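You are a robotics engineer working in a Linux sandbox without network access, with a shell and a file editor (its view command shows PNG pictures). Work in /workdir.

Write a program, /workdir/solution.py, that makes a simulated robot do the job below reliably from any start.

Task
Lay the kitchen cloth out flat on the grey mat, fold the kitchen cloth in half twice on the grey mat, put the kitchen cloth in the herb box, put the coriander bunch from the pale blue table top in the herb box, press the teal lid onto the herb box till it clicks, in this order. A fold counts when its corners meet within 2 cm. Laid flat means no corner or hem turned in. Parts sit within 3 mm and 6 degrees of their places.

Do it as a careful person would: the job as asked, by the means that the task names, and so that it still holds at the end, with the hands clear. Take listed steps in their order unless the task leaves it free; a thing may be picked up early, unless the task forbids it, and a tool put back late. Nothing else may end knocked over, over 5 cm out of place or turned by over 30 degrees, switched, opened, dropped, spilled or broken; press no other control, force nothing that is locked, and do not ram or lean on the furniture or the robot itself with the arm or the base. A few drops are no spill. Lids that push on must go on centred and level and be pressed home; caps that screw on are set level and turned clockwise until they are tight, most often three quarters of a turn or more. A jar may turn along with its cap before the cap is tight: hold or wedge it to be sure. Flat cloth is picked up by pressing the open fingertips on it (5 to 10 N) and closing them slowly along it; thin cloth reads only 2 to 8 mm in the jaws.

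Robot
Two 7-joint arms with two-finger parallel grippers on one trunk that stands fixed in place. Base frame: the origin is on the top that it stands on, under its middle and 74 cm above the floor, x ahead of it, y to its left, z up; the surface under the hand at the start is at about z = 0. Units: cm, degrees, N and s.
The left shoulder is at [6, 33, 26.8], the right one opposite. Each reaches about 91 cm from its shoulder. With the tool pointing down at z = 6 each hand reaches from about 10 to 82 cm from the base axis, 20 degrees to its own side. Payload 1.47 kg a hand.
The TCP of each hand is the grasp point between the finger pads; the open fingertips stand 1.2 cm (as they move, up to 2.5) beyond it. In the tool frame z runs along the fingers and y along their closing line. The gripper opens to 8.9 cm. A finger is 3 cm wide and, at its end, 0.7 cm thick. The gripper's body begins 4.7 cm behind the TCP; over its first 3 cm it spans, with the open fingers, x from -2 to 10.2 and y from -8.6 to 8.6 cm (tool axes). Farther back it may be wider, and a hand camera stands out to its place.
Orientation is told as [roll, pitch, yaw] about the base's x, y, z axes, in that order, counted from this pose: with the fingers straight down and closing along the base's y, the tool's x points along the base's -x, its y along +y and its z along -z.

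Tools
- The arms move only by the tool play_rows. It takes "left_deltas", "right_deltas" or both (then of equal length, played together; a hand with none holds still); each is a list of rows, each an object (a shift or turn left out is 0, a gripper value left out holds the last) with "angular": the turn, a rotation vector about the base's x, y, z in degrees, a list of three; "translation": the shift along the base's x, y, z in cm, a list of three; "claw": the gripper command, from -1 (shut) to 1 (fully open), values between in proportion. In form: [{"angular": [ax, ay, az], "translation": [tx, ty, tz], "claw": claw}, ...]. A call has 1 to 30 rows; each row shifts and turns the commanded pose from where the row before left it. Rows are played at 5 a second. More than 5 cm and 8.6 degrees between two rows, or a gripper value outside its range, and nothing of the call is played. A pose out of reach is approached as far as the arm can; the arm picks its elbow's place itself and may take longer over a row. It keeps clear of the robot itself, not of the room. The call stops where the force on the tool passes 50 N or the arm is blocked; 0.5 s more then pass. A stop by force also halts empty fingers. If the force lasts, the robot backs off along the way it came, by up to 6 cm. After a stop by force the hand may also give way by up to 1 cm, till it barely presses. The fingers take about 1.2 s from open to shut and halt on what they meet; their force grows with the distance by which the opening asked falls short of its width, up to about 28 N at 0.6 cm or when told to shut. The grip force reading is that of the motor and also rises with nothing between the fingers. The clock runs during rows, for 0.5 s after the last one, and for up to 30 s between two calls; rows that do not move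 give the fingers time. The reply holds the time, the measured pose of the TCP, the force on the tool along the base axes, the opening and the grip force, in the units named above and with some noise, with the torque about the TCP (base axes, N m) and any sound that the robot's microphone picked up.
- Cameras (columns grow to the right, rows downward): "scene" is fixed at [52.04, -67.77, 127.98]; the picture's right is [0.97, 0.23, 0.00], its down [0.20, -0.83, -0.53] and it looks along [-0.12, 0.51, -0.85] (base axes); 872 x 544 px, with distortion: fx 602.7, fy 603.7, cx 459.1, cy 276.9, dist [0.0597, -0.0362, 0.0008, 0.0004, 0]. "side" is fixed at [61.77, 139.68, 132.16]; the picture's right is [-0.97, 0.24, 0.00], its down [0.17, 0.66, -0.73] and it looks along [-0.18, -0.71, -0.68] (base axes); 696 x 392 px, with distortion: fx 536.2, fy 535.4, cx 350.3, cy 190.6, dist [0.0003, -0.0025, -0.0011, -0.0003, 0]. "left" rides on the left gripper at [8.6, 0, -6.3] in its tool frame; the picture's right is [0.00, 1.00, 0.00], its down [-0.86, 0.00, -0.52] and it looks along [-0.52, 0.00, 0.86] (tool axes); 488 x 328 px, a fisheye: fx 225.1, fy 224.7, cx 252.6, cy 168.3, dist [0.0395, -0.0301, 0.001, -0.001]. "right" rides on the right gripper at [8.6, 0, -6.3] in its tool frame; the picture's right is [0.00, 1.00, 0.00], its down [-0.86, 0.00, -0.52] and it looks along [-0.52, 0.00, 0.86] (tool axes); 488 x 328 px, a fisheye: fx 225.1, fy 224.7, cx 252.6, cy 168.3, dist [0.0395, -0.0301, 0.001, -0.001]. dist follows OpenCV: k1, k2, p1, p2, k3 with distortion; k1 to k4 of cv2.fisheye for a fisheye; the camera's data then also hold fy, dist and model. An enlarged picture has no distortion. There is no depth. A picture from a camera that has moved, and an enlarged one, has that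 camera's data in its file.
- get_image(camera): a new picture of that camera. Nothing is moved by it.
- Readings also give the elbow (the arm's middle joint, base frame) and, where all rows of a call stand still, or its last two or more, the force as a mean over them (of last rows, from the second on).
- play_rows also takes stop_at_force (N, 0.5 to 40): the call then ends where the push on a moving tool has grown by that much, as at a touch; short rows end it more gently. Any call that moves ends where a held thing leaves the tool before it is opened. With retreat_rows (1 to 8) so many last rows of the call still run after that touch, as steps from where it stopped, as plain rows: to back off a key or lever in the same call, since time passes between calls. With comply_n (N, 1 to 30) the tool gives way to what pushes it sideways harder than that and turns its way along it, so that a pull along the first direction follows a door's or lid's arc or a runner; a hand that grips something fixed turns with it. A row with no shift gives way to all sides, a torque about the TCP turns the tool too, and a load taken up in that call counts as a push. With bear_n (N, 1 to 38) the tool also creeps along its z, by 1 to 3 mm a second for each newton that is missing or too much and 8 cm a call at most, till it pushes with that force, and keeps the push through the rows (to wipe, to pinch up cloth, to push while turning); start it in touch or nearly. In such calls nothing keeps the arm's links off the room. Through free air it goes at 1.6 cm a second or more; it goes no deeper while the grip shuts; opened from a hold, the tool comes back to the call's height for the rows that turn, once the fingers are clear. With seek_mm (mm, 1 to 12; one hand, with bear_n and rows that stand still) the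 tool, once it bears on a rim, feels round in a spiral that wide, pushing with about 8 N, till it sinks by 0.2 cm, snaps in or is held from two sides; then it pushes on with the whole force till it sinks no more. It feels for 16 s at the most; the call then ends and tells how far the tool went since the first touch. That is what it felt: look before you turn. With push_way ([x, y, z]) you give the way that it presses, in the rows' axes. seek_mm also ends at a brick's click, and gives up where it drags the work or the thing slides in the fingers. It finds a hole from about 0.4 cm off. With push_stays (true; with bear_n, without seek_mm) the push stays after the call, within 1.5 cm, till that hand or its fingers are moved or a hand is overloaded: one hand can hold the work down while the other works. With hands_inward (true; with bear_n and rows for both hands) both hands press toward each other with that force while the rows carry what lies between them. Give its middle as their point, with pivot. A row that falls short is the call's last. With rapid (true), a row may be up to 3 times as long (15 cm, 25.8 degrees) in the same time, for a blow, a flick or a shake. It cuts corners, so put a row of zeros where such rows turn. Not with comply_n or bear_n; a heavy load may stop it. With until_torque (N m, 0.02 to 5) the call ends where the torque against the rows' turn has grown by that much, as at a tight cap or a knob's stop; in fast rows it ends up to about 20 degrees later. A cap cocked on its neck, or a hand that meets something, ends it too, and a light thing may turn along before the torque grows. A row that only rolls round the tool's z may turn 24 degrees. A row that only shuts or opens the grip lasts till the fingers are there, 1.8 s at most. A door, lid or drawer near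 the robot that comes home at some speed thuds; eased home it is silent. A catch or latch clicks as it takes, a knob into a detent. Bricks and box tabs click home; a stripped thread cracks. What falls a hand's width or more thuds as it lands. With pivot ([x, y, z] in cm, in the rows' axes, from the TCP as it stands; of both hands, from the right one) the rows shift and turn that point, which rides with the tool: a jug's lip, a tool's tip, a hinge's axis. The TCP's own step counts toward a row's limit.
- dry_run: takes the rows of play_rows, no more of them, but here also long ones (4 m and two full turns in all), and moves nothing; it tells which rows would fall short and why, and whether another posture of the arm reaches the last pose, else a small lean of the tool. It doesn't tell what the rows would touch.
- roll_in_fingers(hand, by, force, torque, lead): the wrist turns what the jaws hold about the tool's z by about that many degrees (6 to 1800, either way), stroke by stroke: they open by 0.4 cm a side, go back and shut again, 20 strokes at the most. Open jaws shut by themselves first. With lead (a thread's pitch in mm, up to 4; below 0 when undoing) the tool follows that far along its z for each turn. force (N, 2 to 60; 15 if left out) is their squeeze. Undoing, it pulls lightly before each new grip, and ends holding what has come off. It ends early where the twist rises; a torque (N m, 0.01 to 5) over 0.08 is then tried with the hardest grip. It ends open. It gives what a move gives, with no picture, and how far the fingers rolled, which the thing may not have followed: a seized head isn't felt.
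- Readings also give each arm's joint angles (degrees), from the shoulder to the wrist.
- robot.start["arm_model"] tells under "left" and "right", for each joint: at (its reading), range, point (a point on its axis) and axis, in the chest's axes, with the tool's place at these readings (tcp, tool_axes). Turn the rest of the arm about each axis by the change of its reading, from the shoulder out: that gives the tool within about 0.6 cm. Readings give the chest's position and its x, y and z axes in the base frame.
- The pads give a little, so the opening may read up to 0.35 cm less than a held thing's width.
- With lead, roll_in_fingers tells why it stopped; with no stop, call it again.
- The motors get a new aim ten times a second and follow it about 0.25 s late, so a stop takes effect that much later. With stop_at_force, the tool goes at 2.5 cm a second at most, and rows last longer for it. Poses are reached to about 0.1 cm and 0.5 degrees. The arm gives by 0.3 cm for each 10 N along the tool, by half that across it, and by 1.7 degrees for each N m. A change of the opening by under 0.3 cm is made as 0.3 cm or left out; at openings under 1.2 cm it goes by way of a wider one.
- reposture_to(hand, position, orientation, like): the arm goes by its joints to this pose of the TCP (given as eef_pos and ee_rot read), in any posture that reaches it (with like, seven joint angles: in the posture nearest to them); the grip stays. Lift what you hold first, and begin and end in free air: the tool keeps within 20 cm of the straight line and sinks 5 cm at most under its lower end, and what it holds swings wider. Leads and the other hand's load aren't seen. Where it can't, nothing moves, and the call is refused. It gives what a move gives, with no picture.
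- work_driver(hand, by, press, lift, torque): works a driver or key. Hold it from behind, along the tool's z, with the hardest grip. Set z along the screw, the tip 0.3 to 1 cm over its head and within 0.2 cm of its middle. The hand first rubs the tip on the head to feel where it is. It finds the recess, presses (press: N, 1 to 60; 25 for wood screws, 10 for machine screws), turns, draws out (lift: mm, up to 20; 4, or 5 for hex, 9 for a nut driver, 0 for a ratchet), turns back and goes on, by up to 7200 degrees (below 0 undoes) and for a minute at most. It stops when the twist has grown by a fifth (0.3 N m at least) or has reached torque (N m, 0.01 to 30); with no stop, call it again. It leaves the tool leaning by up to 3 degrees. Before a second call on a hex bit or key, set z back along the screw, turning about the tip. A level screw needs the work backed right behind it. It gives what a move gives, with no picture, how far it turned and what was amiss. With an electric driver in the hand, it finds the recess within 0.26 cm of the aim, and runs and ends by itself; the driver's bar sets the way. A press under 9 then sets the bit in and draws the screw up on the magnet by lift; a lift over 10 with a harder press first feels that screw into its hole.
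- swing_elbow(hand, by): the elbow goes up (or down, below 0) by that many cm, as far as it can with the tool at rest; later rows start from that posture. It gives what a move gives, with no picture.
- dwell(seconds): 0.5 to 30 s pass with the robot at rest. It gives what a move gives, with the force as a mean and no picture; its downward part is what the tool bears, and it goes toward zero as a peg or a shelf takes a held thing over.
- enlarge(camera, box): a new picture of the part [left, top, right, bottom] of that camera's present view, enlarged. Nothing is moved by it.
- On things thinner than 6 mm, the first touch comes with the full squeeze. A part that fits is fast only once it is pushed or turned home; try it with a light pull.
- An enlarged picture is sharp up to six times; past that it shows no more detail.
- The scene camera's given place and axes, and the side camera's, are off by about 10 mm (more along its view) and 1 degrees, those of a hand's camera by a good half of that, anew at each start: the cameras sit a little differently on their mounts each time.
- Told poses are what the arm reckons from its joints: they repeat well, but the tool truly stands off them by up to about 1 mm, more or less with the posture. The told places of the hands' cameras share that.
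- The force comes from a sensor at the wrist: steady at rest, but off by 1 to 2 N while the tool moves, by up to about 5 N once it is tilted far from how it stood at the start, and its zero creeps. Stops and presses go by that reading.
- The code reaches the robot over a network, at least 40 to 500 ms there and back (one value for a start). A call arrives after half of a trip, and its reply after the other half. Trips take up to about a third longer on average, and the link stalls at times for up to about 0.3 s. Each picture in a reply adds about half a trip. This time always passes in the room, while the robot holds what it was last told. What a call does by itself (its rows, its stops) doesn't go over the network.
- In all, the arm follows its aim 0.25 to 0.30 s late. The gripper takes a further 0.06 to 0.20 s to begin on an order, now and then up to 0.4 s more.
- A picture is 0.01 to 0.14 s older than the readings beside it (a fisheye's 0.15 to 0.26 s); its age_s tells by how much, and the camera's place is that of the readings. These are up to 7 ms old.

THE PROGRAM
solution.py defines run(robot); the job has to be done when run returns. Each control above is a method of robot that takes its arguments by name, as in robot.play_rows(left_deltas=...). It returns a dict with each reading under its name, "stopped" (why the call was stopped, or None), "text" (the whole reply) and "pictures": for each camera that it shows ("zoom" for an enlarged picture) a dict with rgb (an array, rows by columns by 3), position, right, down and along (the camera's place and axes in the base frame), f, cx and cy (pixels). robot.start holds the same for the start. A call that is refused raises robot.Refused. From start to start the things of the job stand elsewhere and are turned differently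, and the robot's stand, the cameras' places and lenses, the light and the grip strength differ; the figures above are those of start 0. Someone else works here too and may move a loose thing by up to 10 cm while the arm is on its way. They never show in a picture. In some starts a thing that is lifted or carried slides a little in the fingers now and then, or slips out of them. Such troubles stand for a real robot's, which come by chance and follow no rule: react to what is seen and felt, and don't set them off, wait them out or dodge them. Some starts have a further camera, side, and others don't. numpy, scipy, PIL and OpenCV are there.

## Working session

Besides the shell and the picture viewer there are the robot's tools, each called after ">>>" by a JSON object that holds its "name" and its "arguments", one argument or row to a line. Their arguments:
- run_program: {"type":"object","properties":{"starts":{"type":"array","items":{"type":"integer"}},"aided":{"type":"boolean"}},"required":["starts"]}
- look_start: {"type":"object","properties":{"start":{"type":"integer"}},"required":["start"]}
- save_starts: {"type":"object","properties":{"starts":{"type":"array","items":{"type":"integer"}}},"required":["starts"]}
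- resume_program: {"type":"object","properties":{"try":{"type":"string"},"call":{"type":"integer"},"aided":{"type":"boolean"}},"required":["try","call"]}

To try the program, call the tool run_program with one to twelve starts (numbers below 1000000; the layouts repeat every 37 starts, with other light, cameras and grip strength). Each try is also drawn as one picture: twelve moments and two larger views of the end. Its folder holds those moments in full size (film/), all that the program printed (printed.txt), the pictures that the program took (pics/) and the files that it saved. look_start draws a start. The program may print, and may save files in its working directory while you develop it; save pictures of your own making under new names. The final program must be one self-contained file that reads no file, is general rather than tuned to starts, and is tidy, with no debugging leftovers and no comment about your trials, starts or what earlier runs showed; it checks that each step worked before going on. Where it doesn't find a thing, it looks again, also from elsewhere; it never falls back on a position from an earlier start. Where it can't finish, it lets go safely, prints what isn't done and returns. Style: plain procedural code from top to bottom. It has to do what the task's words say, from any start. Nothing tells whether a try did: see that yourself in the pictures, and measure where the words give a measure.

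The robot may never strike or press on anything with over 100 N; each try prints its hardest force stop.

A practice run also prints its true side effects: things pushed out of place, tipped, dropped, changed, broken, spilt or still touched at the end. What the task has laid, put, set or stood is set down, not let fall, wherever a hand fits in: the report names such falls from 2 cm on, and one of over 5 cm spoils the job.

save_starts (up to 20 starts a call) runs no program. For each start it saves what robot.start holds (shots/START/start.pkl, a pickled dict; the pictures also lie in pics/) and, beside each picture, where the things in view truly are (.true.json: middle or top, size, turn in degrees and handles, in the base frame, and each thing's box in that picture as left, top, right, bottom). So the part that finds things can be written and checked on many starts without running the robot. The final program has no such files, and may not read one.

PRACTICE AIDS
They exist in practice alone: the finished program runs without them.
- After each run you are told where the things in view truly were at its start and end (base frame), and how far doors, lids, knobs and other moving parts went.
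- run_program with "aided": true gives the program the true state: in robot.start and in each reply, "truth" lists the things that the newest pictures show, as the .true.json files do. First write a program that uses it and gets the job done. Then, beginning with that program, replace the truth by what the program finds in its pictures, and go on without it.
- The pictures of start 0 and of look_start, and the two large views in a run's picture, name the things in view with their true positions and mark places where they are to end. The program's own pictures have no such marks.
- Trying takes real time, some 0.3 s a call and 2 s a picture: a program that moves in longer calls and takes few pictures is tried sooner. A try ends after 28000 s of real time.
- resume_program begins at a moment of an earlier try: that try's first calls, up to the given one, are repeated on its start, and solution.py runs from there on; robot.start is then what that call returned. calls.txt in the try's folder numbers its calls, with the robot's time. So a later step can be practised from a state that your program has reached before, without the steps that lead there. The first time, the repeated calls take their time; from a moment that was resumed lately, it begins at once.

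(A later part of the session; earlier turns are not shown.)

View /tmp/m.png

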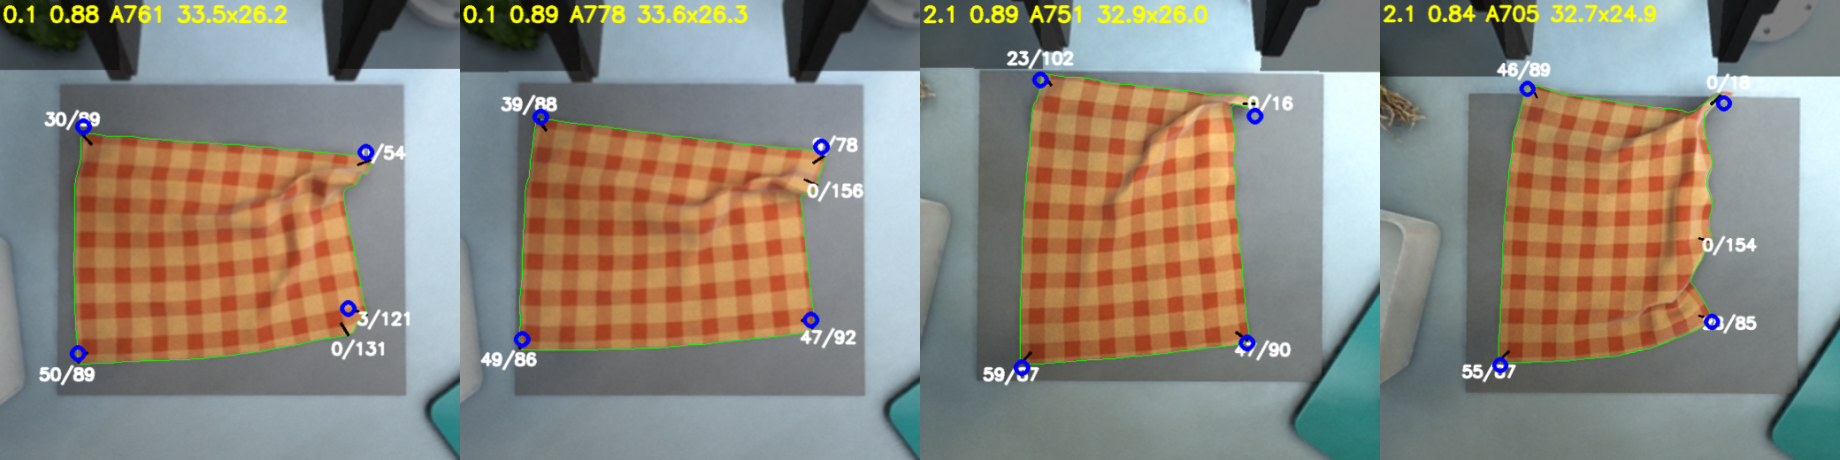

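```bash
cd /workdir/dev; wc -l *.py; cat core.py
```

```text
    35 air0.py
   384 cloth.py
   436 core.py
    70 dbg.py
    37 drive.py
    64 exp.py
    34 kin.py
     4 last.py
    74 lib0.py
     7 ls.py
    10 mont.py
   295 old_cloth.py
   422 old_core.py
    13 shapes.py
    22 show.py
    53 study.py
    27 tipsdbg.py
    44 x0.py
    28 x1.py
    13 zoomc.py
  2072 total
import cv2
import numpy as np
from scipy import ndimage, optimize
from scipy.spatial.transform import Rotation

HANDS = ("left", "right")
DOWN = np.diag([-1.0, 1.0, -1.0])
WRIST = 24.7
FULL_WIDTH = 8.9
HAND_BALLS = np.array([[0, 0, 0.5, 2.8], [0, 3, -6, 4.0], [0, -3, -6, 4.0], [8.6, 0, -6.3, 2.8], [-0.5, 0, -12, 5.5],
                       [0, 0, -19, 5.0], [0, 0, -25, 5.5]])
STILL = {"translation": [0.0, 0.0, 0.0]}
now = {}


class Trouble(Exception):
    pass


def unit(v):
    v = np.asarray(v, float)
    return v / max(np.linalg.norm(v), 1e-9)


def heading(v):
    return np.degrees(np.arctan2(v[1], v[0]))


def towards(angle):
    return np.array([np.cos(np.radians(angle)), np.sin(np.radians(angle))])


def wrap(angle, period=360.0):
    return (angle + period / 2) % period - period / 2


def axes_of(pose):
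    lean = Rotation.from_rotvec([pose[5], -pose[4], 0], degrees=True)
    return (lean * Rotation.from_euler("z", pose[3], degrees=True)).as_matrix() @ DOWN


def shoulder(hand):
    return np.add(now["model"][hand]["point"][0], now["reading"]["chest position"])


def bearing(hand, xy):
    return heading(np.asarray(xy[:2]) - shoulder(hand)[:2])


def pose_of(hand):
    reading = now["reading"]
    place = np.array(reading[hand + "_eef_pos"], float)
    turn = Rotation.from_euler("xyz", reading[hand + "_ee_rot"], degrees=True)
    fingers = turn.apply([0, 0, -1.0])
    lean = unit(fingers[:2]) * np.degrees(np.arccos(np.clip(-fingers[2], -1, 1)))
    rest = Rotation.from_rotvec([lean[1], -lean[0], 0], degrees=True).inv() * turn
    yaw = heading(rest.apply([1.0, 0, 0]))
    wrist = reading[hand + "_joint angles"][6] * np.sign(now["model"][hand]["axis"][6][2])
    guess = bearing(hand, place) + wrist - 180
    return np.r_[place, guess + wrap(yaw - guess), lean]


def span(hand, pose):
    fingers = axes_of(pose)[:, 2]
    arm = pose[:3] - WRIST * fingers - shoulder(hand)
    return np.linalg.norm(arm - 7.6 * unit(arm - fingers * (arm @ fingers)))


def aim(hand, xy, z, yaw, lean=(0, 0), period=360.0):
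    middle = bearing(hand, xy) - 180
    pose = np.r_[xy[0], xy[1], z, middle + wrap(yaw - middle, period), lean]
    outward = towards(bearing(hand, xy))
    for _ in range(45):
        length = span(hand, pose)
        if 16.5 < length < 61:
            break
        pose[4:] += outward if length >= 61 else -outward
    return pose


def arm_balls(hand, pose):
    """Balls (x, y, z, radius) that cover the hand and the forearm, with the elbow up."""
    axes, base = axes_of(pose), shoulder(hand)
    arm = pose[:3] - WRIST * axes[:, 2] - base
    wrist = arm - 7.6 * unit(arm - axes[:, 2] * (arm @ axes[:, 2]))
    length = np.linalg.norm(wrist)
    along = np.clip((length ** 2 + 29.8 ** 2 - 35.1 ** 2) / (2 * length), -29.8, 29.8)
    elbow = unit(wrist) * along + unit([0, 0, 1] - unit(wrist) * unit(wrist)[2]) * np.sqrt(29.8 ** 2 - along ** 2)
    forearm = np.c_[base + np.linspace(wrist, elbow, 5), np.full(5, 6.5)]
    return np.vstack([np.c_[pose[:3] + HAND_BALLS[:, :3] @ axes.T, HAND_BALLS[:, 3]], forearm])


def gap_between(first, second):
    return np.min(np.linalg.norm(first[:, None, :3] - second[None, :, :3], axis=2) - first[:, 3:] - second[:, 3])


def clearance(left_poses, right_poses):
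    return min(gap_between(arm_balls("left", left), arm_balls("right", right))
               for left, right in zip(left_poses, right_poses))


def strain(hand, pose):
    """How awkward a pose is: 0 for an easy one, 1 and more for one to avoid."""
    twist = max(0, abs(pose[3] - bearing(hand, pose) + 180) - 100) / 35
    return twist ** 2 + np.abs(axes_of(pose)[2, :2]) @ [1.5, 5]


def raised(pose, z):
    return np.r_[pose[:2], z, pose[3:]]


def claw_for(width):
    return float(np.clip(2 * width / FULL_WIDTH - 1, -1, 1))


def play(rows, **options):
    count = len(next(iter(rows.values())))
    for first in range(0, count, 30):
        part = {hand + "_deltas": steps[first:first + 30] for hand, steps in rows.items()}
        now["reading"] = now["robot"].play_rows(**part, **options)
        if now["reading"]["stopped"]:
            break
    return now["reading"]["stopped"]


def move(paths, speed=24.0, widths=None, **options):
    """Take the hands through their lists of poses in step."""
    paths = {hand: np.vstack([pose_of(hand), path]) for hand, path in paths.items()}
    legs = np.array([np.diff(path, axis=0) for path in paths.values()])
    turn = np.abs(legs[:, :, 3]) + np.linalg.norm(legs[:, :, 4:], axis=2)
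    cost = np.maximum(np.linalg.norm(legs[:, :, :3], axis=2) * 5 / speed, turn / 8.3).max(axis=0)
    marks = np.r_[0, np.cumsum(cost + 1e-6)]
    ticks = np.linspace(0, marks[-1], int(np.ceil(marks[-1])) + 1)
    poses = {hand: np.stack([np.interp(ticks, marks, column) for column in path.T], axis=1)
             for hand, path in paths.items()}
    both = [poses.get(hand, [pose_of(hand)] * len(ticks)) for hand in HANDS]
    if clearance(*both) < min(0, clearance(both[0][:1], both[1][:1])) - 0.5:
        raise Trouble("the arms are in each other's way")
    rows = {hand: [] for hand in paths}
    for hand in paths:
        for before, after in zip(poses[hand], poses[hand][1:]):
            turn = Rotation.from_matrix(axes_of(after) @ axes_of(before).T).as_rotvec(degrees=True)
            row = {"translation": (after[:3] - before[:3]).tolist(), "angular": turn.tolist()}
            if widths and hand in widths:
                row["claw"] = claw_for(widths[hand])
            rows[hand].append(row)
    stopped = play(rows, **options)
    if stopped and not options and not ("left the tool" in stopped and min(map(width_of, paths)) > 3.5):
        raise Trouble(stopped)


def travel(goals, height=14.0, width=None):
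    """Go up to a safe height, across, and down to the goal of each hand."""
    paths = {}
    for hand, goal in goals.items():
        here = pose_of(hand)
        start = here if here[2] > height else aim(hand, here, height, here[3], here[4:])
        end = goal if goal[2] > height else aim(hand, goal, height, goal[3], goal[4:])
        paths[hand] = [start, *way_round(hand, start, end), goal]
    move(paths, widths=None if width is None else dict.fromkeys(goals, width))


def way_round(hand, start, end):
    """Poses from start to end that keep their distance from the hand's own shoulder."""
    base = shoulder(hand)[:2]
    least = min(24.0, *(np.linalg.norm(pose[:2] - base) for pose in (start, end)))
    poses = np.linspace(start, end, 7)[1:]
    for pose in poses:
        pose[:2] = base + unit(pose[:2] - base) * max(least, np.linalg.norm(pose[:2] - base))
    return poses


def set_jaws(hands, width):
    play({hand: [{"claw": claw_for(width)}] for hand in hands})


def rest(seconds):
    now["reading"] = now["robot"].dwell(seconds=seconds)


def backed(pose, distance):
    return np.r_[pose[:3] - distance * axes_of(pose)[:, 2], pose[3:]]


def width_of(hand):
    return now["reading"][hand + "_width"]


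def force_on(hand):
    return np.array(now["reading"][hand + "_wrist_force"])


def joints_for(hand, pose):
    model = now["model"][hand]
    side = np.sign(model["axis"][0][2])
    angle = bearing(hand, pose)
    return [side * angle, 0, 0, 100, 0, 90, side * (angle - pose[3] - 180)]


def settle_posture(hand, pose):
    angles = Rotation.from_matrix(axes_of(pose) @ DOWN).as_euler("xyz", degrees=True)
    now["reading"] = now["robot"].reposture_to(hand=hand, position=pose[:3].tolist(), orientation=angles.tolist(),
                                               like=[float(a) for a in joints_for(hand, pose)])


def project(picture, points):
    rays = np.asarray(points, float) - picture["position"]
    x, y, z = (rays @ picture[axis] for axis in ("right", "down", "along"))
    if picture.get("model") == "fisheye":
        radius = np.maximum(np.hypot(x, y), 1e-9)
        angle = np.arctan2(radius, z)
        scale = angle * np.polyval([*picture["dist"][3::-1], 1], angle ** 2) / radius
        scale = np.where(angle < 1.15, scale, 1e3)
        u, v = x * scale, y * scale
    else:
        z = np.maximum(z, 1e-3)
        u, v = x / z, y / z
        if picture.get("model") == "radial":
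            k1, k2, p1, p2, k3 = picture["dist"]
            r2 = np.minimum(u * u + v * v, 2)
            gain = np.polyval([k3, k2, k1, 1], r2)
            u, v = u * gain + 2 * p1 * u * v + p2 * (r2 + 2 * u * u), v * gain + p1 * (r2 + 2 * v * v) + 2 * p2 * u * v
    return np.stack([picture["f"] * u + picture["cx"], picture.get("fy", picture["f"]) * v + picture["cy"]], axis=-1)


def snap(camera):
    return now["robot"].get_image(camera=camera)["pictures"][camera]


CAMERA_IN_TOOL = np.array([8.6, 0.0, -6.3])
MAT_SIZE = (39.0, 35.0)
MAT_Z = 0.3


def corrected(picture, error=None):
    error = now["camera_error"][picture["hand"]] if error is None else error
    axes = np.stack([picture["right"], picture["down"], picture["along"]], axis=1)
    turned = axes @ Rotation.from_rotvec(error[3:], degrees=True).as_matrix()
    return dict(picture, position=picture["position"] + axes @ error[:3],
                right=turned[:, 0], down=turned[:, 1], along=turned[:, 2])


def sample(picture, points):
    """Colours at world points, and which of those points the picture shows."""
    pixels = project(picture, points).astype(np.float32)
    u, v = pixels[..., 0], pixels[..., 1]
    height, width = picture["rgb"].shape[:2]
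    colours = cv2.remap(picture["rgb"].astype(np.float32), u, v, cv2.INTER_LINEAR, borderMode=cv2.BORDER_REPLICATE)
    rays = np.asarray(points, float) - picture["position"]
    side, low, deep = (rays @ picture[axis] for axis in ("right", "down", "along"))
    fingers = (low > 0.17 * deep) & (np.abs(side) > 0.3 * deep) | (low > 0.62 * deep)
    return colours, (u > 1) & (u < width - 2) & (v > 1) & (v < height - 2) & ~fingers


def plane_view(picture, centre, half, step, origin, axes):
    """The picture laid out on a square of a plane; rows run along the plane's first axis and columns along its second."""
    ticks = np.arange(-half, half + step / 2, step)
    xy = np.stack(np.meshgrid(centre[0] + ticks, centre[1] + ticks, indexing="ij"), axis=-1)
    colours, seen = sample(picture, origin + xy @ axes)
    return {"rgb": colours, "seen": seen, "xy": xy, "step": step, "picture": picture}


def top_view(picture, centre, half, z, step):
    return plane_view(picture, centre, half, step, np.array([0, 0, z]), np.eye(3)[:2])


def tones(rgb):
    """Log brightness, red over blue, and red over green."""
    logs = np.log(rgb + 8.0)
    return logs.mean(axis=-1), logs[..., 0] - logs[..., 2], logs[..., 0] - logs[..., 1]


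def frame_of(angle):
    return np.array([towards(angle), towards(angle + 90)])


def side_points(size, margin, spacing):
    """Points along the sides of a centred rectangle, their outward normals and the numbers of their sides."""
    points, normals, sides = [], [], []
    for side, normal in enumerate(np.array([[1.0, 0], [0, 1], [-1, 0], [0, -1]])):
        reach = size[1 - side % 2] / 2 - margin
        for along in np.arange(-reach, reach + 1e-6, spacing):
            points.append(normal * size[side % 2] / 2 + along * np.abs(normal[::-1]))
            normals.append(normal)
            sides.append(side)
    return np.array(points), np.array(normals), np.array(sides)


def match_rectangle(view, field, size, gap):
    """The centre, turn and score of the rectangle across whose sides the field falls most evenly."""
    step, best = view["step"], (None, 0.0, -np.inf)
    points, normals, sides = side_points(size, 1.5, 1.5)
    pad = int(np.hypot(*size) / 2 / step + gap / step + 2)
    padded = np.pad(np.where(view["seen"], field, np.nan), pad, constant_values=np.nan).astype(np.float32)
    count = field.shape[0]
    for angle in range(0, 180, 3):
        totals = np.zeros((4, count, count), np.float32)
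        inner = np.round((points - gap * normals) @ frame_of(angle) / step).astype(int) + pad
        outer = np.round((points + gap * normals) @ frame_of(angle) / step).astype(int) + pad
        for (a, b), (c, d), side in zip(inner, outer, sides):
            drop = padded[a:a + count, b:b + count] - padded[c:c + count, d:d + count]
            totals[side] += np.nan_to_num(np.clip(drop, -1, 1)) / np.sum(sides == side)
        score = (totals.mean(axis=0) + totals.min(axis=0)) / 2
        index = np.unravel_index(np.argmax(score), score.shape)
        if score[index] > best[2]:
            best = (view["xy"][index], float(angle), float(score[index]))
    return best


def edge_points(picture, field_of, centre, angle, size, z, reach, least):
    """World points at which the field falls most steeply across the sides of a rectangle, with their sides."""
    points, normals, sides = side_points(size, 2.5, 0.5)
    offsets = np.arange(-reach, reach + 0.01, 0.05)
    lines = centre + (points[:, None] + offsets[None, :, None] * normals[:, None]) @ frame_of(angle)
    colours, seen = sample(picture, np.dstack([lines, np.full(lines.shape[:2], z)]))
    field = ndimage.gaussian_filter1d(field_of(colours), 1.0, axis=0)
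    fall = -ndimage.gaussian_filter1d(field, 4.0, axis=1, order=1) * 10
    peak = fall.argmax(axis=1)
    rows = np.arange(len(peak))
    good = seen.all(axis=1) & (fall[rows, peak] > least) & (peak > 2) & (peak < len(offsets) - 3)
    return np.c_[lines[rows, peak], np.full(len(rows), z)][good], sides[good]


def side_misfit(points, sides, centre, angle, size):
    local = (points[:, :2] - centre) @ frame_of(angle).T
    return local[np.arange(len(sides)), sides % 2] * np.where(sides < 2, 1, -1) - np.asarray(size)[sides % 2] / 2


def softened(misfit, slack):
    """Misfits with the large ones played down, for a fit that stray points do not pull off."""
    return np.sign(misfit) * slack * np.sqrt(np.log1p((misfit / slack) ** 2))


def to_plane(picture, rays, z):
    """Where rays, given in the camera's own axes, meet the plane at height z."""
    ways = rays @ np.stack([picture["right"], picture["down"], picture["along"]])
    return picture["position"] + ways * ((z - picture["position"][2]) / ways[:, 2:])


def rays_to(picture, points):
    return (points - picture["position"]) @ np.stack([picture["right"], picture["down"], picture["along"]], axis=1)


def mat_field(rgb):
    """High on the dark grey of the mat and low on the pale blue around it."""
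    light, warm, _ = tones(rgb)
    return (np.clip(warm, -0.5, 0.4) - light) / 0.25


def spot_mat(picture):
    view = top_view(picture, picture["position"], 60, MAT_Z, 0.8)
    field = cv2.GaussianBlur(mat_field(view["rgb"]), (0, 0), 0.6)
    return match_rectangle(view, field, MAT_SIZE, 1.3)


def calibrate(pictures, centre, angle):
    """Fit the mat's rectangle and the mounting errors of both hand cameras to the mat's edges in several views."""
    spread = np.tile([0.4, 0.4, 0.4, 0.5, 0.5, 0.5], 2)
    values = np.r_[centre, angle, MAT_SIZE, np.zeros(12)]

    def camera(picture, values):
        return corrected(picture, values[5:].reshape(2, 6)[HANDS.index(picture["hand"])])

    def misfit(values, edges, slack):
        off = np.concatenate([side_misfit(to_plane(camera(picture, values), rays, MAT_Z), sides, values[:2], values[2],
                                          values[3:5]) for picture, rays, sides in edges])
        return np.r_[softened(off, slack), 0.3 * values[5:] / spread, values[3:5] - MAT_SIZE]

    for reach, slack in ((3.0, 0.5), (1.4, 0.15), (0.8, 0.08)):
        edges = []
        for picture in pictures:
            view = camera(picture, values)
            points, sides = edge_points(view, mat_field, values[:2], values[2], values[3:5], MAT_Z, reach, 0.3)
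            edges.append((picture, rays_to(view, points), sides))
        fit = optimize.least_squares(misfit, values, args=(edges, slack), x_scale="jac")
        values = fit.x
    now["camera_error"] = dict(zip(HANDS, values[5:].reshape(2, 6)))
    return {"centre": values[:2], "angle": values[2], "size": values[3:5], "misfit": np.median(np.abs(fit.fun))}


def view_pose(hand, xy, height, yaw=180.0, lean=15.0):
    """A pose of the hand, as near as the arm gets, with its camera at this height over the place."""
    tilt = -lean * towards(yaw)
    offset = axes_of(np.r_[0, 0, 0, yaw, tilt]) @ CAMERA_IN_TOOL
    place = np.asarray(xy[:2]) - offset[:2]
    radius = np.linalg.norm(place - shoulder(hand)[:2])
    place = place + towards(bearing(hand, place)) * (np.clip(radius, 21, 68) - radius)
    return aim(hand, place, height - offset[2], yaw, tilt)


def shoot(hand, centre=None, half=None, z=0.0):
    """A picture from the hand's camera: all of its view, or enlarged on a square of the table."""
    if centre is None:
        return dict(snap(hand), hand=hand)
    pose = pose_of(hand)
    axes = axes_of(pose)
    lens = dict(now["lenses"][hand], position=pose[:3] + axes @ CAMERA_IN_TOOL, right=axes[:, 1],
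                down=axes @ [-0.856, 0, -0.516], along=axes @ [-0.516, 0, 0.856])
    ring = [[*(np.asarray(centre[:2]) + 1.05 * half * towards(angle)), z] for angle in range(0, 360, 15)]
    pixels = np.clip(project(lens, ring), 0, lens["rgb"].shape[1::-1])
    box = [int(v) for v in (*pixels.min(axis=0), *pixels.max(axis=0))]
    return dict(now["robot"].enlarge(camera=hand, box=box)["pictures"]["zoom"], hand=hand)


def park_pose(hand):
    """A place for the idle hand, high beside the mat."""
    middle = now["mat"]["centre"][1]
    return aim(hand, [36, max(middle + 36, 42) if hand == "left" else min(middle - 36, -10)], 33, -180)


def other(hand):
    return HANDS[1 - HANDS.index(hand)]


def look(hand, centre, half, z=MAT_Z, height=38.0, yaw=180.0):
    """Park the other hand, bring this one over the place and take an enlarged picture of it."""
    travel({hand: view_pose(hand, centre, height, yaw), other(hand): park_pose(other(hand))})
    return shoot(hand, centre, half, z)


def survey():
    """Bring both arms into a posture with the elbows up, find the mat and true up the hand cameras on its edges."""
    pictures = []
    for hand, y in (("left", 42), ("right", -10)):
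        settle_posture(hand, aim(hand, [40, y], 45, -180, (20, 0)))
    for hand in HANDS:
        pictures.append(shoot(hand))
    centre, angle, score = max(map(spot_mat, pictures), key=lambda found: found[2])
    now["mat"] = {"centre": centre}
    views = []
    for hand in HANDS:
        middle = bearing(hand, centre) - 180
        for turn, height in ((-100, 36), (0, 38), (100, 32)):
            views.append(look(hand, centre, 28, height=height, yaw=middle + turn))
    now["mat"] = calibrate(pictures + views, centre, angle)
    return pictures
```

```bash
cd /workdir/dev; cat cloth.py
```

```text
import itertools
from core import *

CLOTH_SIZE = (32.2, 25.0)
INWARD = {"left": -1.0, "right": 1.0}
FACING = {"left": -270.0, "right": -90.0}


def tidied(mask, radius):
    disc = cv2.getStructuringElement(cv2.MORPH_ELLIPSE, (2 * int(radius) + 1,) * 2)
    return cv2.morphologyEx(cv2.morphologyEx(mask.astype(np.uint8), cv2.MORPH_CLOSE, disc), cv2.MORPH_OPEN, disc) > 0


def cloth_mask(view):
    rgb = cv2.GaussianBlur(view["rgb"], (0, 0), 0.08 / view["step"] + 0.3)
    light, warm, red = tones(rgb)
    plain = view["seen"] & (warm < 0.35) & (light > 4)
    warm, red = warm - np.percentile(warm[plain], 75), red - np.percentile(red[plain], 75)
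    checks = (red > 0.62) & view["seen"] & (light > 3.4)
    near = ndimage.distance_transform_edt(~checks) * view["step"] < 3.6
    mask = (warm > 0.33) & (red > 0.08) & near & view["seen"]
    labels, count = ndimage.label(tidied(mask, 0.3 / view["step"]))
    if not count:
        return None
    index = np.arange(1, count + 1)
    mix = np.minimum(ndimage.sum(checks, labels, index), ndimage.sum(red < 0.5, labels, index))
    if mix.max() * view["step"] ** 2 < 8:
        return None
    return ndimage.binary_fill_holes(labels == index[mix.argmax()])


def outline_of(view, mask):
    """The mask's outline as world points 0.1 cm apart, counter-clockwise."""
    contours, _ = cv2.findContours(mask.astype(np.uint8), cv2.RETR_EXTERNAL, cv2.CHAIN_APPROX_NONE)
    pixels = max(contours, key=len)[:, 0]
    points = ndimage.gaussian_filter1d(view["xy"][pixels[:, 1], pixels[:, 0]], 1.5, axis=0, mode="wrap")
    if cv2.contourArea(points.astype(np.float32), oriented=True) < 0:
        points = points[::-1]
    run = np.r_[0, np.cumsum(np.linalg.norm(np.diff(points, axis=0), axis=1))]
    return np.stack([np.interp(np.arange(0, run[-1], 0.1), run, column) for column in points.T], axis=1)


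def cross(a, b):
    return a[..., 0] * b[..., 1] - a[..., 1] * b[..., 0]


def find_tips(view, mask, outline):
    """The outline's convex tips; 'clean' tells how much each looks like one bare corner of the cloth."""
    ahead, behind = np.roll(outline, -25, axis=0) - outline, np.roll(outline, 25, axis=0) - outline
    opening = np.degrees(np.arctan2(cross(ahead, behind), np.sum(ahead * behind, axis=1))) % 360
    peaks = np.flatnonzero((opening < 145) & (opening == ndimage.minimum_filter1d(opening, 35, mode="wrap")))
    red = ndimage.gaussian_filter(tones(view["rgb"])[2], 0.2 / view["step"])
    slope = np.gradient(red, axis=0) + 1j * np.gradient(red, axis=1)
    inside = ndimage.distance_transform_edt(mask) * view["step"] > 0.55
    tips = []
    for peak in peaks:
        sides, rough = [], 0.0
        for way in (1, -1):
            points = outline[(peak + way * np.arange(6, 42)) % len(outline)]
            _, spread, axes = np.linalg.svd(points - points.mean(axis=0), full_matrices=False)
            sides.append(axes[0] * np.sign(axes[0] @ (points[-1] - points[0])))
            rough = max(rough, spread[1] / 6)
        angle = (heading(sides[1]) - heading(sides[0])) % 360
        inward = towards(heading(sides[0]) + angle / 2)
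        patch = slope[inside & (np.linalg.norm(view["xy"] - outline[peak], axis=-1) < 6)]
        grain = np.sum(patch ** 4 / (np.abs(patch) ** 2 + 1e-12)) / (np.sum(np.abs(patch) ** 2) + 1e-9)
        aligned = -np.real(grain * np.exp(-4j * np.radians(heading(inward))))
        clean = np.clip(aligned / 0.6, 0, 1) * np.exp(-((angle - 87) / 28) ** 2 - (rough / 0.25) ** 2)
        tips.append({"at": outline[peak], "inward": inward, "sides": sides, "angle": angle, "clean": clean,
                     "aligned": aligned, "rough": rough})
    return tips


def read_cloth(view):
    mask = cloth_mask(view)
    if mask is None:
        return None
    outline = outline_of(view, mask)
    centre, size, angle = cv2.minAreaRect(outline.astype(np.float32))
    if size[0] < size[1]:
        size, angle = size[::-1], angle + 90
    whole = not np.any(ndimage.binary_dilation(mask, iterations=3) & ~ndimage.binary_erosion(view["seen"]))
    return {"view": view, "mask": mask, "outline": outline, "tips": find_tips(view, mask, outline), "whole": whole,
            "area": mask.sum() * view["step"] ** 2, "centre": np.array(centre), "size": np.array(size), "angle": angle}


def fit_rectangle(outline, centre, angle, size):
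    """The rectangle that follows most of an outline, and how far the outline stays from each of its corners."""
    def misfit(values):
        local = (outline[::4] - values[:2]) @ frame_of(values[2]).T
        return np.max(np.abs(local) - values[3:] / 2, axis=1)

    values = optimize.least_squares(misfit, np.r_[centre, angle, size], loss="cauchy", f_scale=0.25).x
    corners = values[:2] + (np.array([[1, 1], [-1, 1], [-1, -1], [1, -1]]) * values[3:] / 2) @ frame_of(values[2])
    gaps = np.linalg.norm(outline[None] - corners[:, None], axis=2).min(axis=1)
    return {"centre": values[:2], "angle": values[2], "size": values[3:], "corners": corners, "gaps": gaps,
            "bulge": np.max(np.abs(misfit(values)))}


def cloth_places(pictures):
    """Where wide pictures show the cloth."""
    shapes = [read_cloth(top_view(corrected(picture), picture["position"], 55, 1.0, 0.25)) for picture in pictures]
    return [shape["centre"] for shape in shapes if shape]


def see_cloth(guess, half=26.0, z=0.6):
    """The cloth's shape as seen from above; the search widens if it is not where it was expected."""
    middle = now["mat"]["centre"]
    elsewhere = [middle, middle + [-8, 32], middle + [-8, -20]]
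    for _ in range(7):
        picture = corrected(look("left", guess, half, z))
        shape = read_cloth(top_view(picture, guess, half, z, 0.12))
        if shape and shape["whole"]:
            return dict(shape, box=fit_rectangle(shape["outline"], shape["centre"], shape["angle"], shape["size"]))
        places = cloth_places([shoot("left")]) or [elsewhere[0]]
        guess, half, elsewhere = places[0], 27.0, elsewhere[1:] + elsewhere[:1]
    raise Trouble("the cloth is not to be seen")


def ground_at(xy):
    mat = now["mat"]
    return MAT_Z * np.all(np.abs((xy - mat["centre"]) @ frame_of(mat["angle"]).T) < mat["size"] / 2)


def finger_reach(width):
    """How far the fingertips stand beyond the grasp point."""
    return 2.5 - 1.3 * (width / FULL_WIDTH) ** 1.5


def grip_pose(hand, xy, yaw, width=4.4, period=180.0):
    """The pose in which the fingertips, opened this wide, just meet the cloth at this place."""
    pose = aim(hand, xy, 3.0, yaw, period=period)
    axes = axes_of(pose)
    height = ground_at(xy) + 0.2 + np.abs(axes[2, :2]) @ [1.5, width / 2 + 0.7]
    pose[:3] = np.r_[xy, height] - finger_reach(width) * axes[:, 2]
    return pose


def come_down(poses, width):
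    travel({hand: raised(pose, pose[2] + 3.5) for hand, pose in poses.items()}, height=10, width=width)
    move({hand: [pose] for hand, pose in poses.items()}, speed=8)


def pinch(grips, width):
    """Press the open fingertips on the cloth and close them along it."""
    come_down(grips, width)
    play({hand: [STILL] * 2 for hand in grips}, bear_n=10)
    closing = [{"claw": claw_for(step), "translation": [0, 0, 0.001]} for step in np.linspace(width, 0, 6)[1:]]
    play({hand: closing + [STILL] for hand in grips}, bear_n=10)
    need_hold(grips)


def spread(hand, way, width=7.0):
    """With the shut fingertips on the cloth, keep one where it is and draw the other this way, pressing on both."""
    steps = np.linspace(0, width, 10)
    rows = [{"claw": claw_for(after), "translation": [*((after - before) / 2 * way), finger_reach(after) - finger_reach(before)]}
            for before, after in zip(steps, steps[1:])]
    play({hand: [STILL] * 2}, bear_n=8)
    play({hand: rows + [STILL]}, bear_n=10)


def holds(hand):
    return 0.015 < width_of(hand) < 3.5


def need_hold(hands):
    if not all(holds(hand) for hand in hands):
        raise Trouble("the cloth is not in the fingers")


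def let_go(hands, width=4.4):
    set_jaws(hands, width)
    move({hand: [backed(pose_of(hand), 8)] for hand in hands})


def put_cloth_down():
    """Bring whatever the hands still hold of the cloth down on to the mat, and let go of it."""
    holders = [hand for hand in HANDS if holds(hand)]
    for hand in HANDS:
        if hand not in holders:
            let_go([hand], FULL_WIDTH)
            travel({hand: park_pose(hand)})
    middle = now["mat"]["centre"]
    if any(pose_of(hand)[2] > 6 for hand in holders):
        gap = np.linalg.norm(pose_of("left")[:3] - pose_of("right")[:3]) if len(holders) == 2 else 0
        steps = [pair_poses(middle + [shift, 0], gap, 0, z, FACING) for shift, z in ((-6, 22), (6, 5))]
        move({hand: [step[hand] for step in steps] for hand in holders}, speed=15)
    if holders:
        let_go(holders)


def pair_poses(middle, gap, turn, z, yaws, lean=(0, 0)):
    """Poses of both hands, a gap apart on a line turned so far from the y axis."""
    half = gap / 2 * towards(90 + turn)
    return {"left": aim("left", middle + half, z, yaws["left"] + turn, lean),
            "right": aim("right", middle - half, z, yaws["right"] + turn, lean)}


def through(steps):
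    return {hand: [step[hand] for step in steps] for hand in HANDS}


def pick_up(shape):
    """Pinch the cloth near a tip of its outline with the left hand, and lift it."""
    def grip_at(tip):
        return grip_pose("left", tip["at"] + 3 * tip["inward"], heading(tip["inward"]), 5.0)

    def cost(tip):
        return strain("left", grip_at(tip)) - tip["clean"] - np.linalg.norm(tip["at"] - shape["centre"]) / 12

    grip = grip_at(min(shape["tips"], key=cost))
    pinch({"left": grip}, 5.0)
    top = hang_pose("left")
    move({"left": [aim("left", grip, 18, grip[3]), aim("left", (2 * grip[:2] + top[:2]) / 3, 42, grip[3])]})


def hang_place():
    return np.array([35.0, np.clip(now["mat"]["centre"][1], 6, 30)])


def hang_pose(hand, shift=0.0):
    pose = aim(hand, hang_place() + [7, 0], 57, FACING[hand], (0, 40 * INWARD[hand]))
    return pose + [shift - 7, 0, 0, 0, 0, 0]


def side_pose(hand, point, back):
    """The hand held level with its camera on top, pointing at a point from this far back."""
    way = 105 * INWARD[hand]
    return backed(np.r_[point, way - 180, 88 * towards(way)], back)


def hanging_tips(views, index):
    """The downward tips of the hanging cloth in one view; the other views show what lies behind it."""
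    logs = [np.log(cv2.GaussianBlur(view["rgb"], (0, 0), 1.0) + 8) for view in views]
    warm = [log[..., 0] - log[..., 2] for log in logs]
    change = np.min([np.abs(logs[index] - log).max(axis=-1) for log in logs if log is not logs[index]], axis=0)
    view = views[index]
    plain = np.median(np.min(warm, axis=0)[view["seen"]])
    mask = (warm[index] - np.min(warm, axis=0) > 0.22) | (change > 0.15) & (warm[index] > plain + 0.6)
    labels, count = ndimage.label(tidied(mask & view["seen"], 0.15 / view["step"]))
    if not count:
        return []
    mask = ndimage.binary_fill_holes(labels == 1 + np.bincount(labels.ravel())[1:].argmax())
    if mask.sum() * view["step"] ** 2 < 10:
        return []
    tips = [tip for tip in find_tips(view, mask, outline_of(view, mask)) if tip["inward"][1] > 0.2]
    return sorted(tips, key=lambda tip: tip["at"][1])[:4]


def meeting_point(starts, ends):
    """The point nearest to several rays, and its greatest distance from them."""
    across = np.array([np.eye(3) - np.outer(unit(end - start), unit(end - start)) for start, end in zip(starts, ends)])
    point = np.linalg.solve(across.sum(axis=0), np.einsum("nij,nj->i", across, starts))
    return point, np.linalg.norm(np.einsum("nij,nj->ni", across, point - starts), axis=1).max()


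def lowest_tip(pictures, shifts, origin, axes):
    """The lowest tip of the cloth, from pictures with the cloth shifted along x, and the way from it into the cloth."""
    views = [plane_view(picture, [0, 30], 26, 0.12, origin, axes) for picture in pictures]
    offsets = np.outer(shifts, [1.0, 0, 0])
    found = []
    for tips in itertools.product(*(hanging_tips(views, index) for index in range(len(views)))):
        point, miss = meeting_point(pictures[0]["position"] - offsets,
                                    origin + np.array([tip["at"] for tip in tips]) @ axes - offsets)
        if miss < 1.0 and np.linalg.norm((point - origin)[:2]) < 15 and point[2] > 12:
            found.append((point[2] + 6 * miss, point, unit(sum(tip["inward"] for tip in tips)) @ axes))
    if not found:
        raise Trouble("no tip of the hanging cloth is to be seen")
    return min(found, key=lambda entry: entry[0])[1:]


def take_lowest(taker):
    """Let the cloth hang from the other hand and take its lowest tip; tells how long it hung."""
    holder, origin = other(taker), np.r_[hang_place(), 0]
    watch = side_pose(taker, origin + [0, 0, 29], 20)
    move({taker: [watch], holder: [hang_pose(holder, -7)]}, speed=20, widths={taker: FULL_WIDTH})
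    if now["reading"][taker + "_elbow"][2] < 48:
        now["reading"] = now["robot"].swing_elbow(hand=taker, by=30)
    pictures, shifts = [], (-7, 0, 7)
    for shift in shifts:
        if pictures:
            move({holder: [hang_pose(holder, shift)]}, speed=7)
        rest(2.0 if pictures else 4.5)
        pictures.append(corrected(shoot(taker)))
    tip, inward = lowest_tip(pictures, shifts, origin, np.array([axes_of(watch)[:, 1], [0, 0, 1]]))
    length = np.linalg.norm(tip - hang_pose(holder)[:3])
    shift = np.clip(origin[0] + 2 - tip[0], -7, 7)
    point = tip + [shift, 0, 0] + 2 * inward
    move({holder: [hang_pose(holder, shift)], taker: [side_pose(taker, point, 14)]}, speed=7)
    rest(1.5)
    move({taker: [side_pose(taker, point, 1)]}, speed=10)
    set_jaws([taker], 0)
    return length


def hold_level(middle, z, lean):
    """Swing the hands round from one above the other to side by side, with the cloth slack between them."""
    starts = {hand: pose_of(hand) for hand in HANDS}
    line = starts["left"][:3] - starts["right"][:3]
    gap = max(np.linalg.norm(line) - 3, 17)
    ends = {hand: aim(hand, middle - [0, INWARD[hand] * gap / 2], z, FACING[hand], (0, lean * INWARD[hand]))
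            for hand in HANDS}
    steps = []
    for share in np.linspace(0, 1, 7)[1:]:
        step = {hand: starts[hand] + share * (ends[hand] - starts[hand]) for hand in HANDS}
        line = step["left"][:3] - step["right"][:3]
        for hand in HANDS:
            step[hand][:3] -= INWARD[hand] * (gap * unit(line) - line) / 2
        steps.append(step)
    move(through(steps), speed=15)
    return gap


def stretch(middle, gap, z, yaws):
    """Draw the hands apart in small steps until the cloth between them is taut; gives the gap that just spans it."""
    def pull():
        return (force_on("right")[1] - force_on("left")[1]) / 2

    slack = pull()
    for _ in range(10):
        gap += 0.9
        move(through([pair_poses(middle, gap, 0, z, yaws)]), speed=4)
        need_hold(HANDS)
        if pull() - slack > 0.7:
            return gap - 0.2 - (pull() - slack) / 3
    return gap


def hold_diagonal():
    """Pass the cloth from hand to hand by its lowest tip until the hands hold opposite corners; gives their gap."""
    holder, passes = "left", 0
    for _ in range(7):
        taker = other(holder)
        length = take_lowest(taker)
        if not holds(taker):
            let_go([taker], FULL_WIDTH)
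            continue
        if passes and length > 32.5:
            middle = now["mat"]["centre"] + [-8, 3]
            return stretch(middle, hold_level(middle, 29, 0), 29, FACING)
        hold_level(hang_place(), 36, 40)
        set_jaws([holder], FULL_WIDTH)
        move({holder: [pose_of(holder) + [4, -6 * INWARD[holder], 4, 0, 0, 0]], taker: [raised(pose_of(taker), 44)]})
        holder, passes = taker, passes + 1
    raise Trouble("the cloth does not come to hang from one corner")


def lay_triangle(gap):
    """Trail the cloth, held by its diagonal, on to the mat; the right hand lets go and finds the tip of the upper half."""
    middle = now["mat"]["centre"]
    slope = ((-15, 27), (-9, 22), (2, 10), (8, 5.5), (13, 5))
    move(through([pair_poses(middle + [x, 3], gap, 0, z, FACING) for x, z in slope]), speed=15)
    let_go(["right"])
    travel({"right": view_pose("right", middle + [0, -7], 36, -120)})
    shape = read_cloth(top_view(corrected(shoot("right", middle + [2, 2], 17)), middle + [2, 2], 17, 0.9, 0.12))
    tips = [tip for tip in shape["tips"] if tip["inward"][0] > 0.5 and abs(tip["at"][1] - middle[1] - 3) < 12
            and 50 < tip["angle"] < 125] if shape else []
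    if not tips:
        raise Trouble("no corner of the cloth lies bare")
    return min(tips, key=lambda tip: tip["at"][0])


def lay_from_edge(tip, DEPTH=2.9):
    """Pinch this corner with the right hand, hang the cloth from the edge between the hands and trail it over the mat."""
    middle = now["mat"]["centre"]
    grip = grip_pose("right", tip["at"] + DEPTH * tip["inward"], heading(tip["inward"]) - 90)
    pinch({"right": grip}, 4.4)
    held = pose_of("left")[:2]
    centre, gap, turn = (held + grip[:2]) / 2, np.linalg.norm(held - grip[:2]) - 1.5, heading(held - grip[:2]) - 90
    hanging = CLOTH_SIZE[1] if gap > 23 else CLOTH_SIZE[0]
    start, end = middle + [22, 0], middle + [2 - min(hanging / 2, 10 + (hanging - 25) * 0.75), 0]
    yaws = {"left": FACING["left"], "right": grip[3] - turn}
    steps = [pair_poses(centre + share * (start - centre), gap, turn * (1 - share), z,
                        dict(yaws, left=yaws["left"] - turn * (1 - share)))
             for share, z in ((0.05, 10), (0.3, 18), (0.7, hanging + 1), (1, hanging + 2))]
    move(through(steps), speed=15)
    gap = stretch(start, gap, hanging + 2, yaws)
    slope = ((start - [5, 0], hanging - 3), (end + [7, 0], 7), (end + [3, 0], 4.6), (end, 4))
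    steps = [pair_poses(place, gap, 0, z, yaws) for place, z in slope]
    steps.append(dict(steps[-1], right=grip_pose("right", end - [0, gap / 2], yaws["right"], 0, 360)))
    move(through(steps), speed=15)
    closing = axes_of(pose_of("right"))[:2, 1]
    spread("right", -unit(closing) * np.sign(closing.sum()), 5.5)
    let_go(HANDS, 5.5)
```

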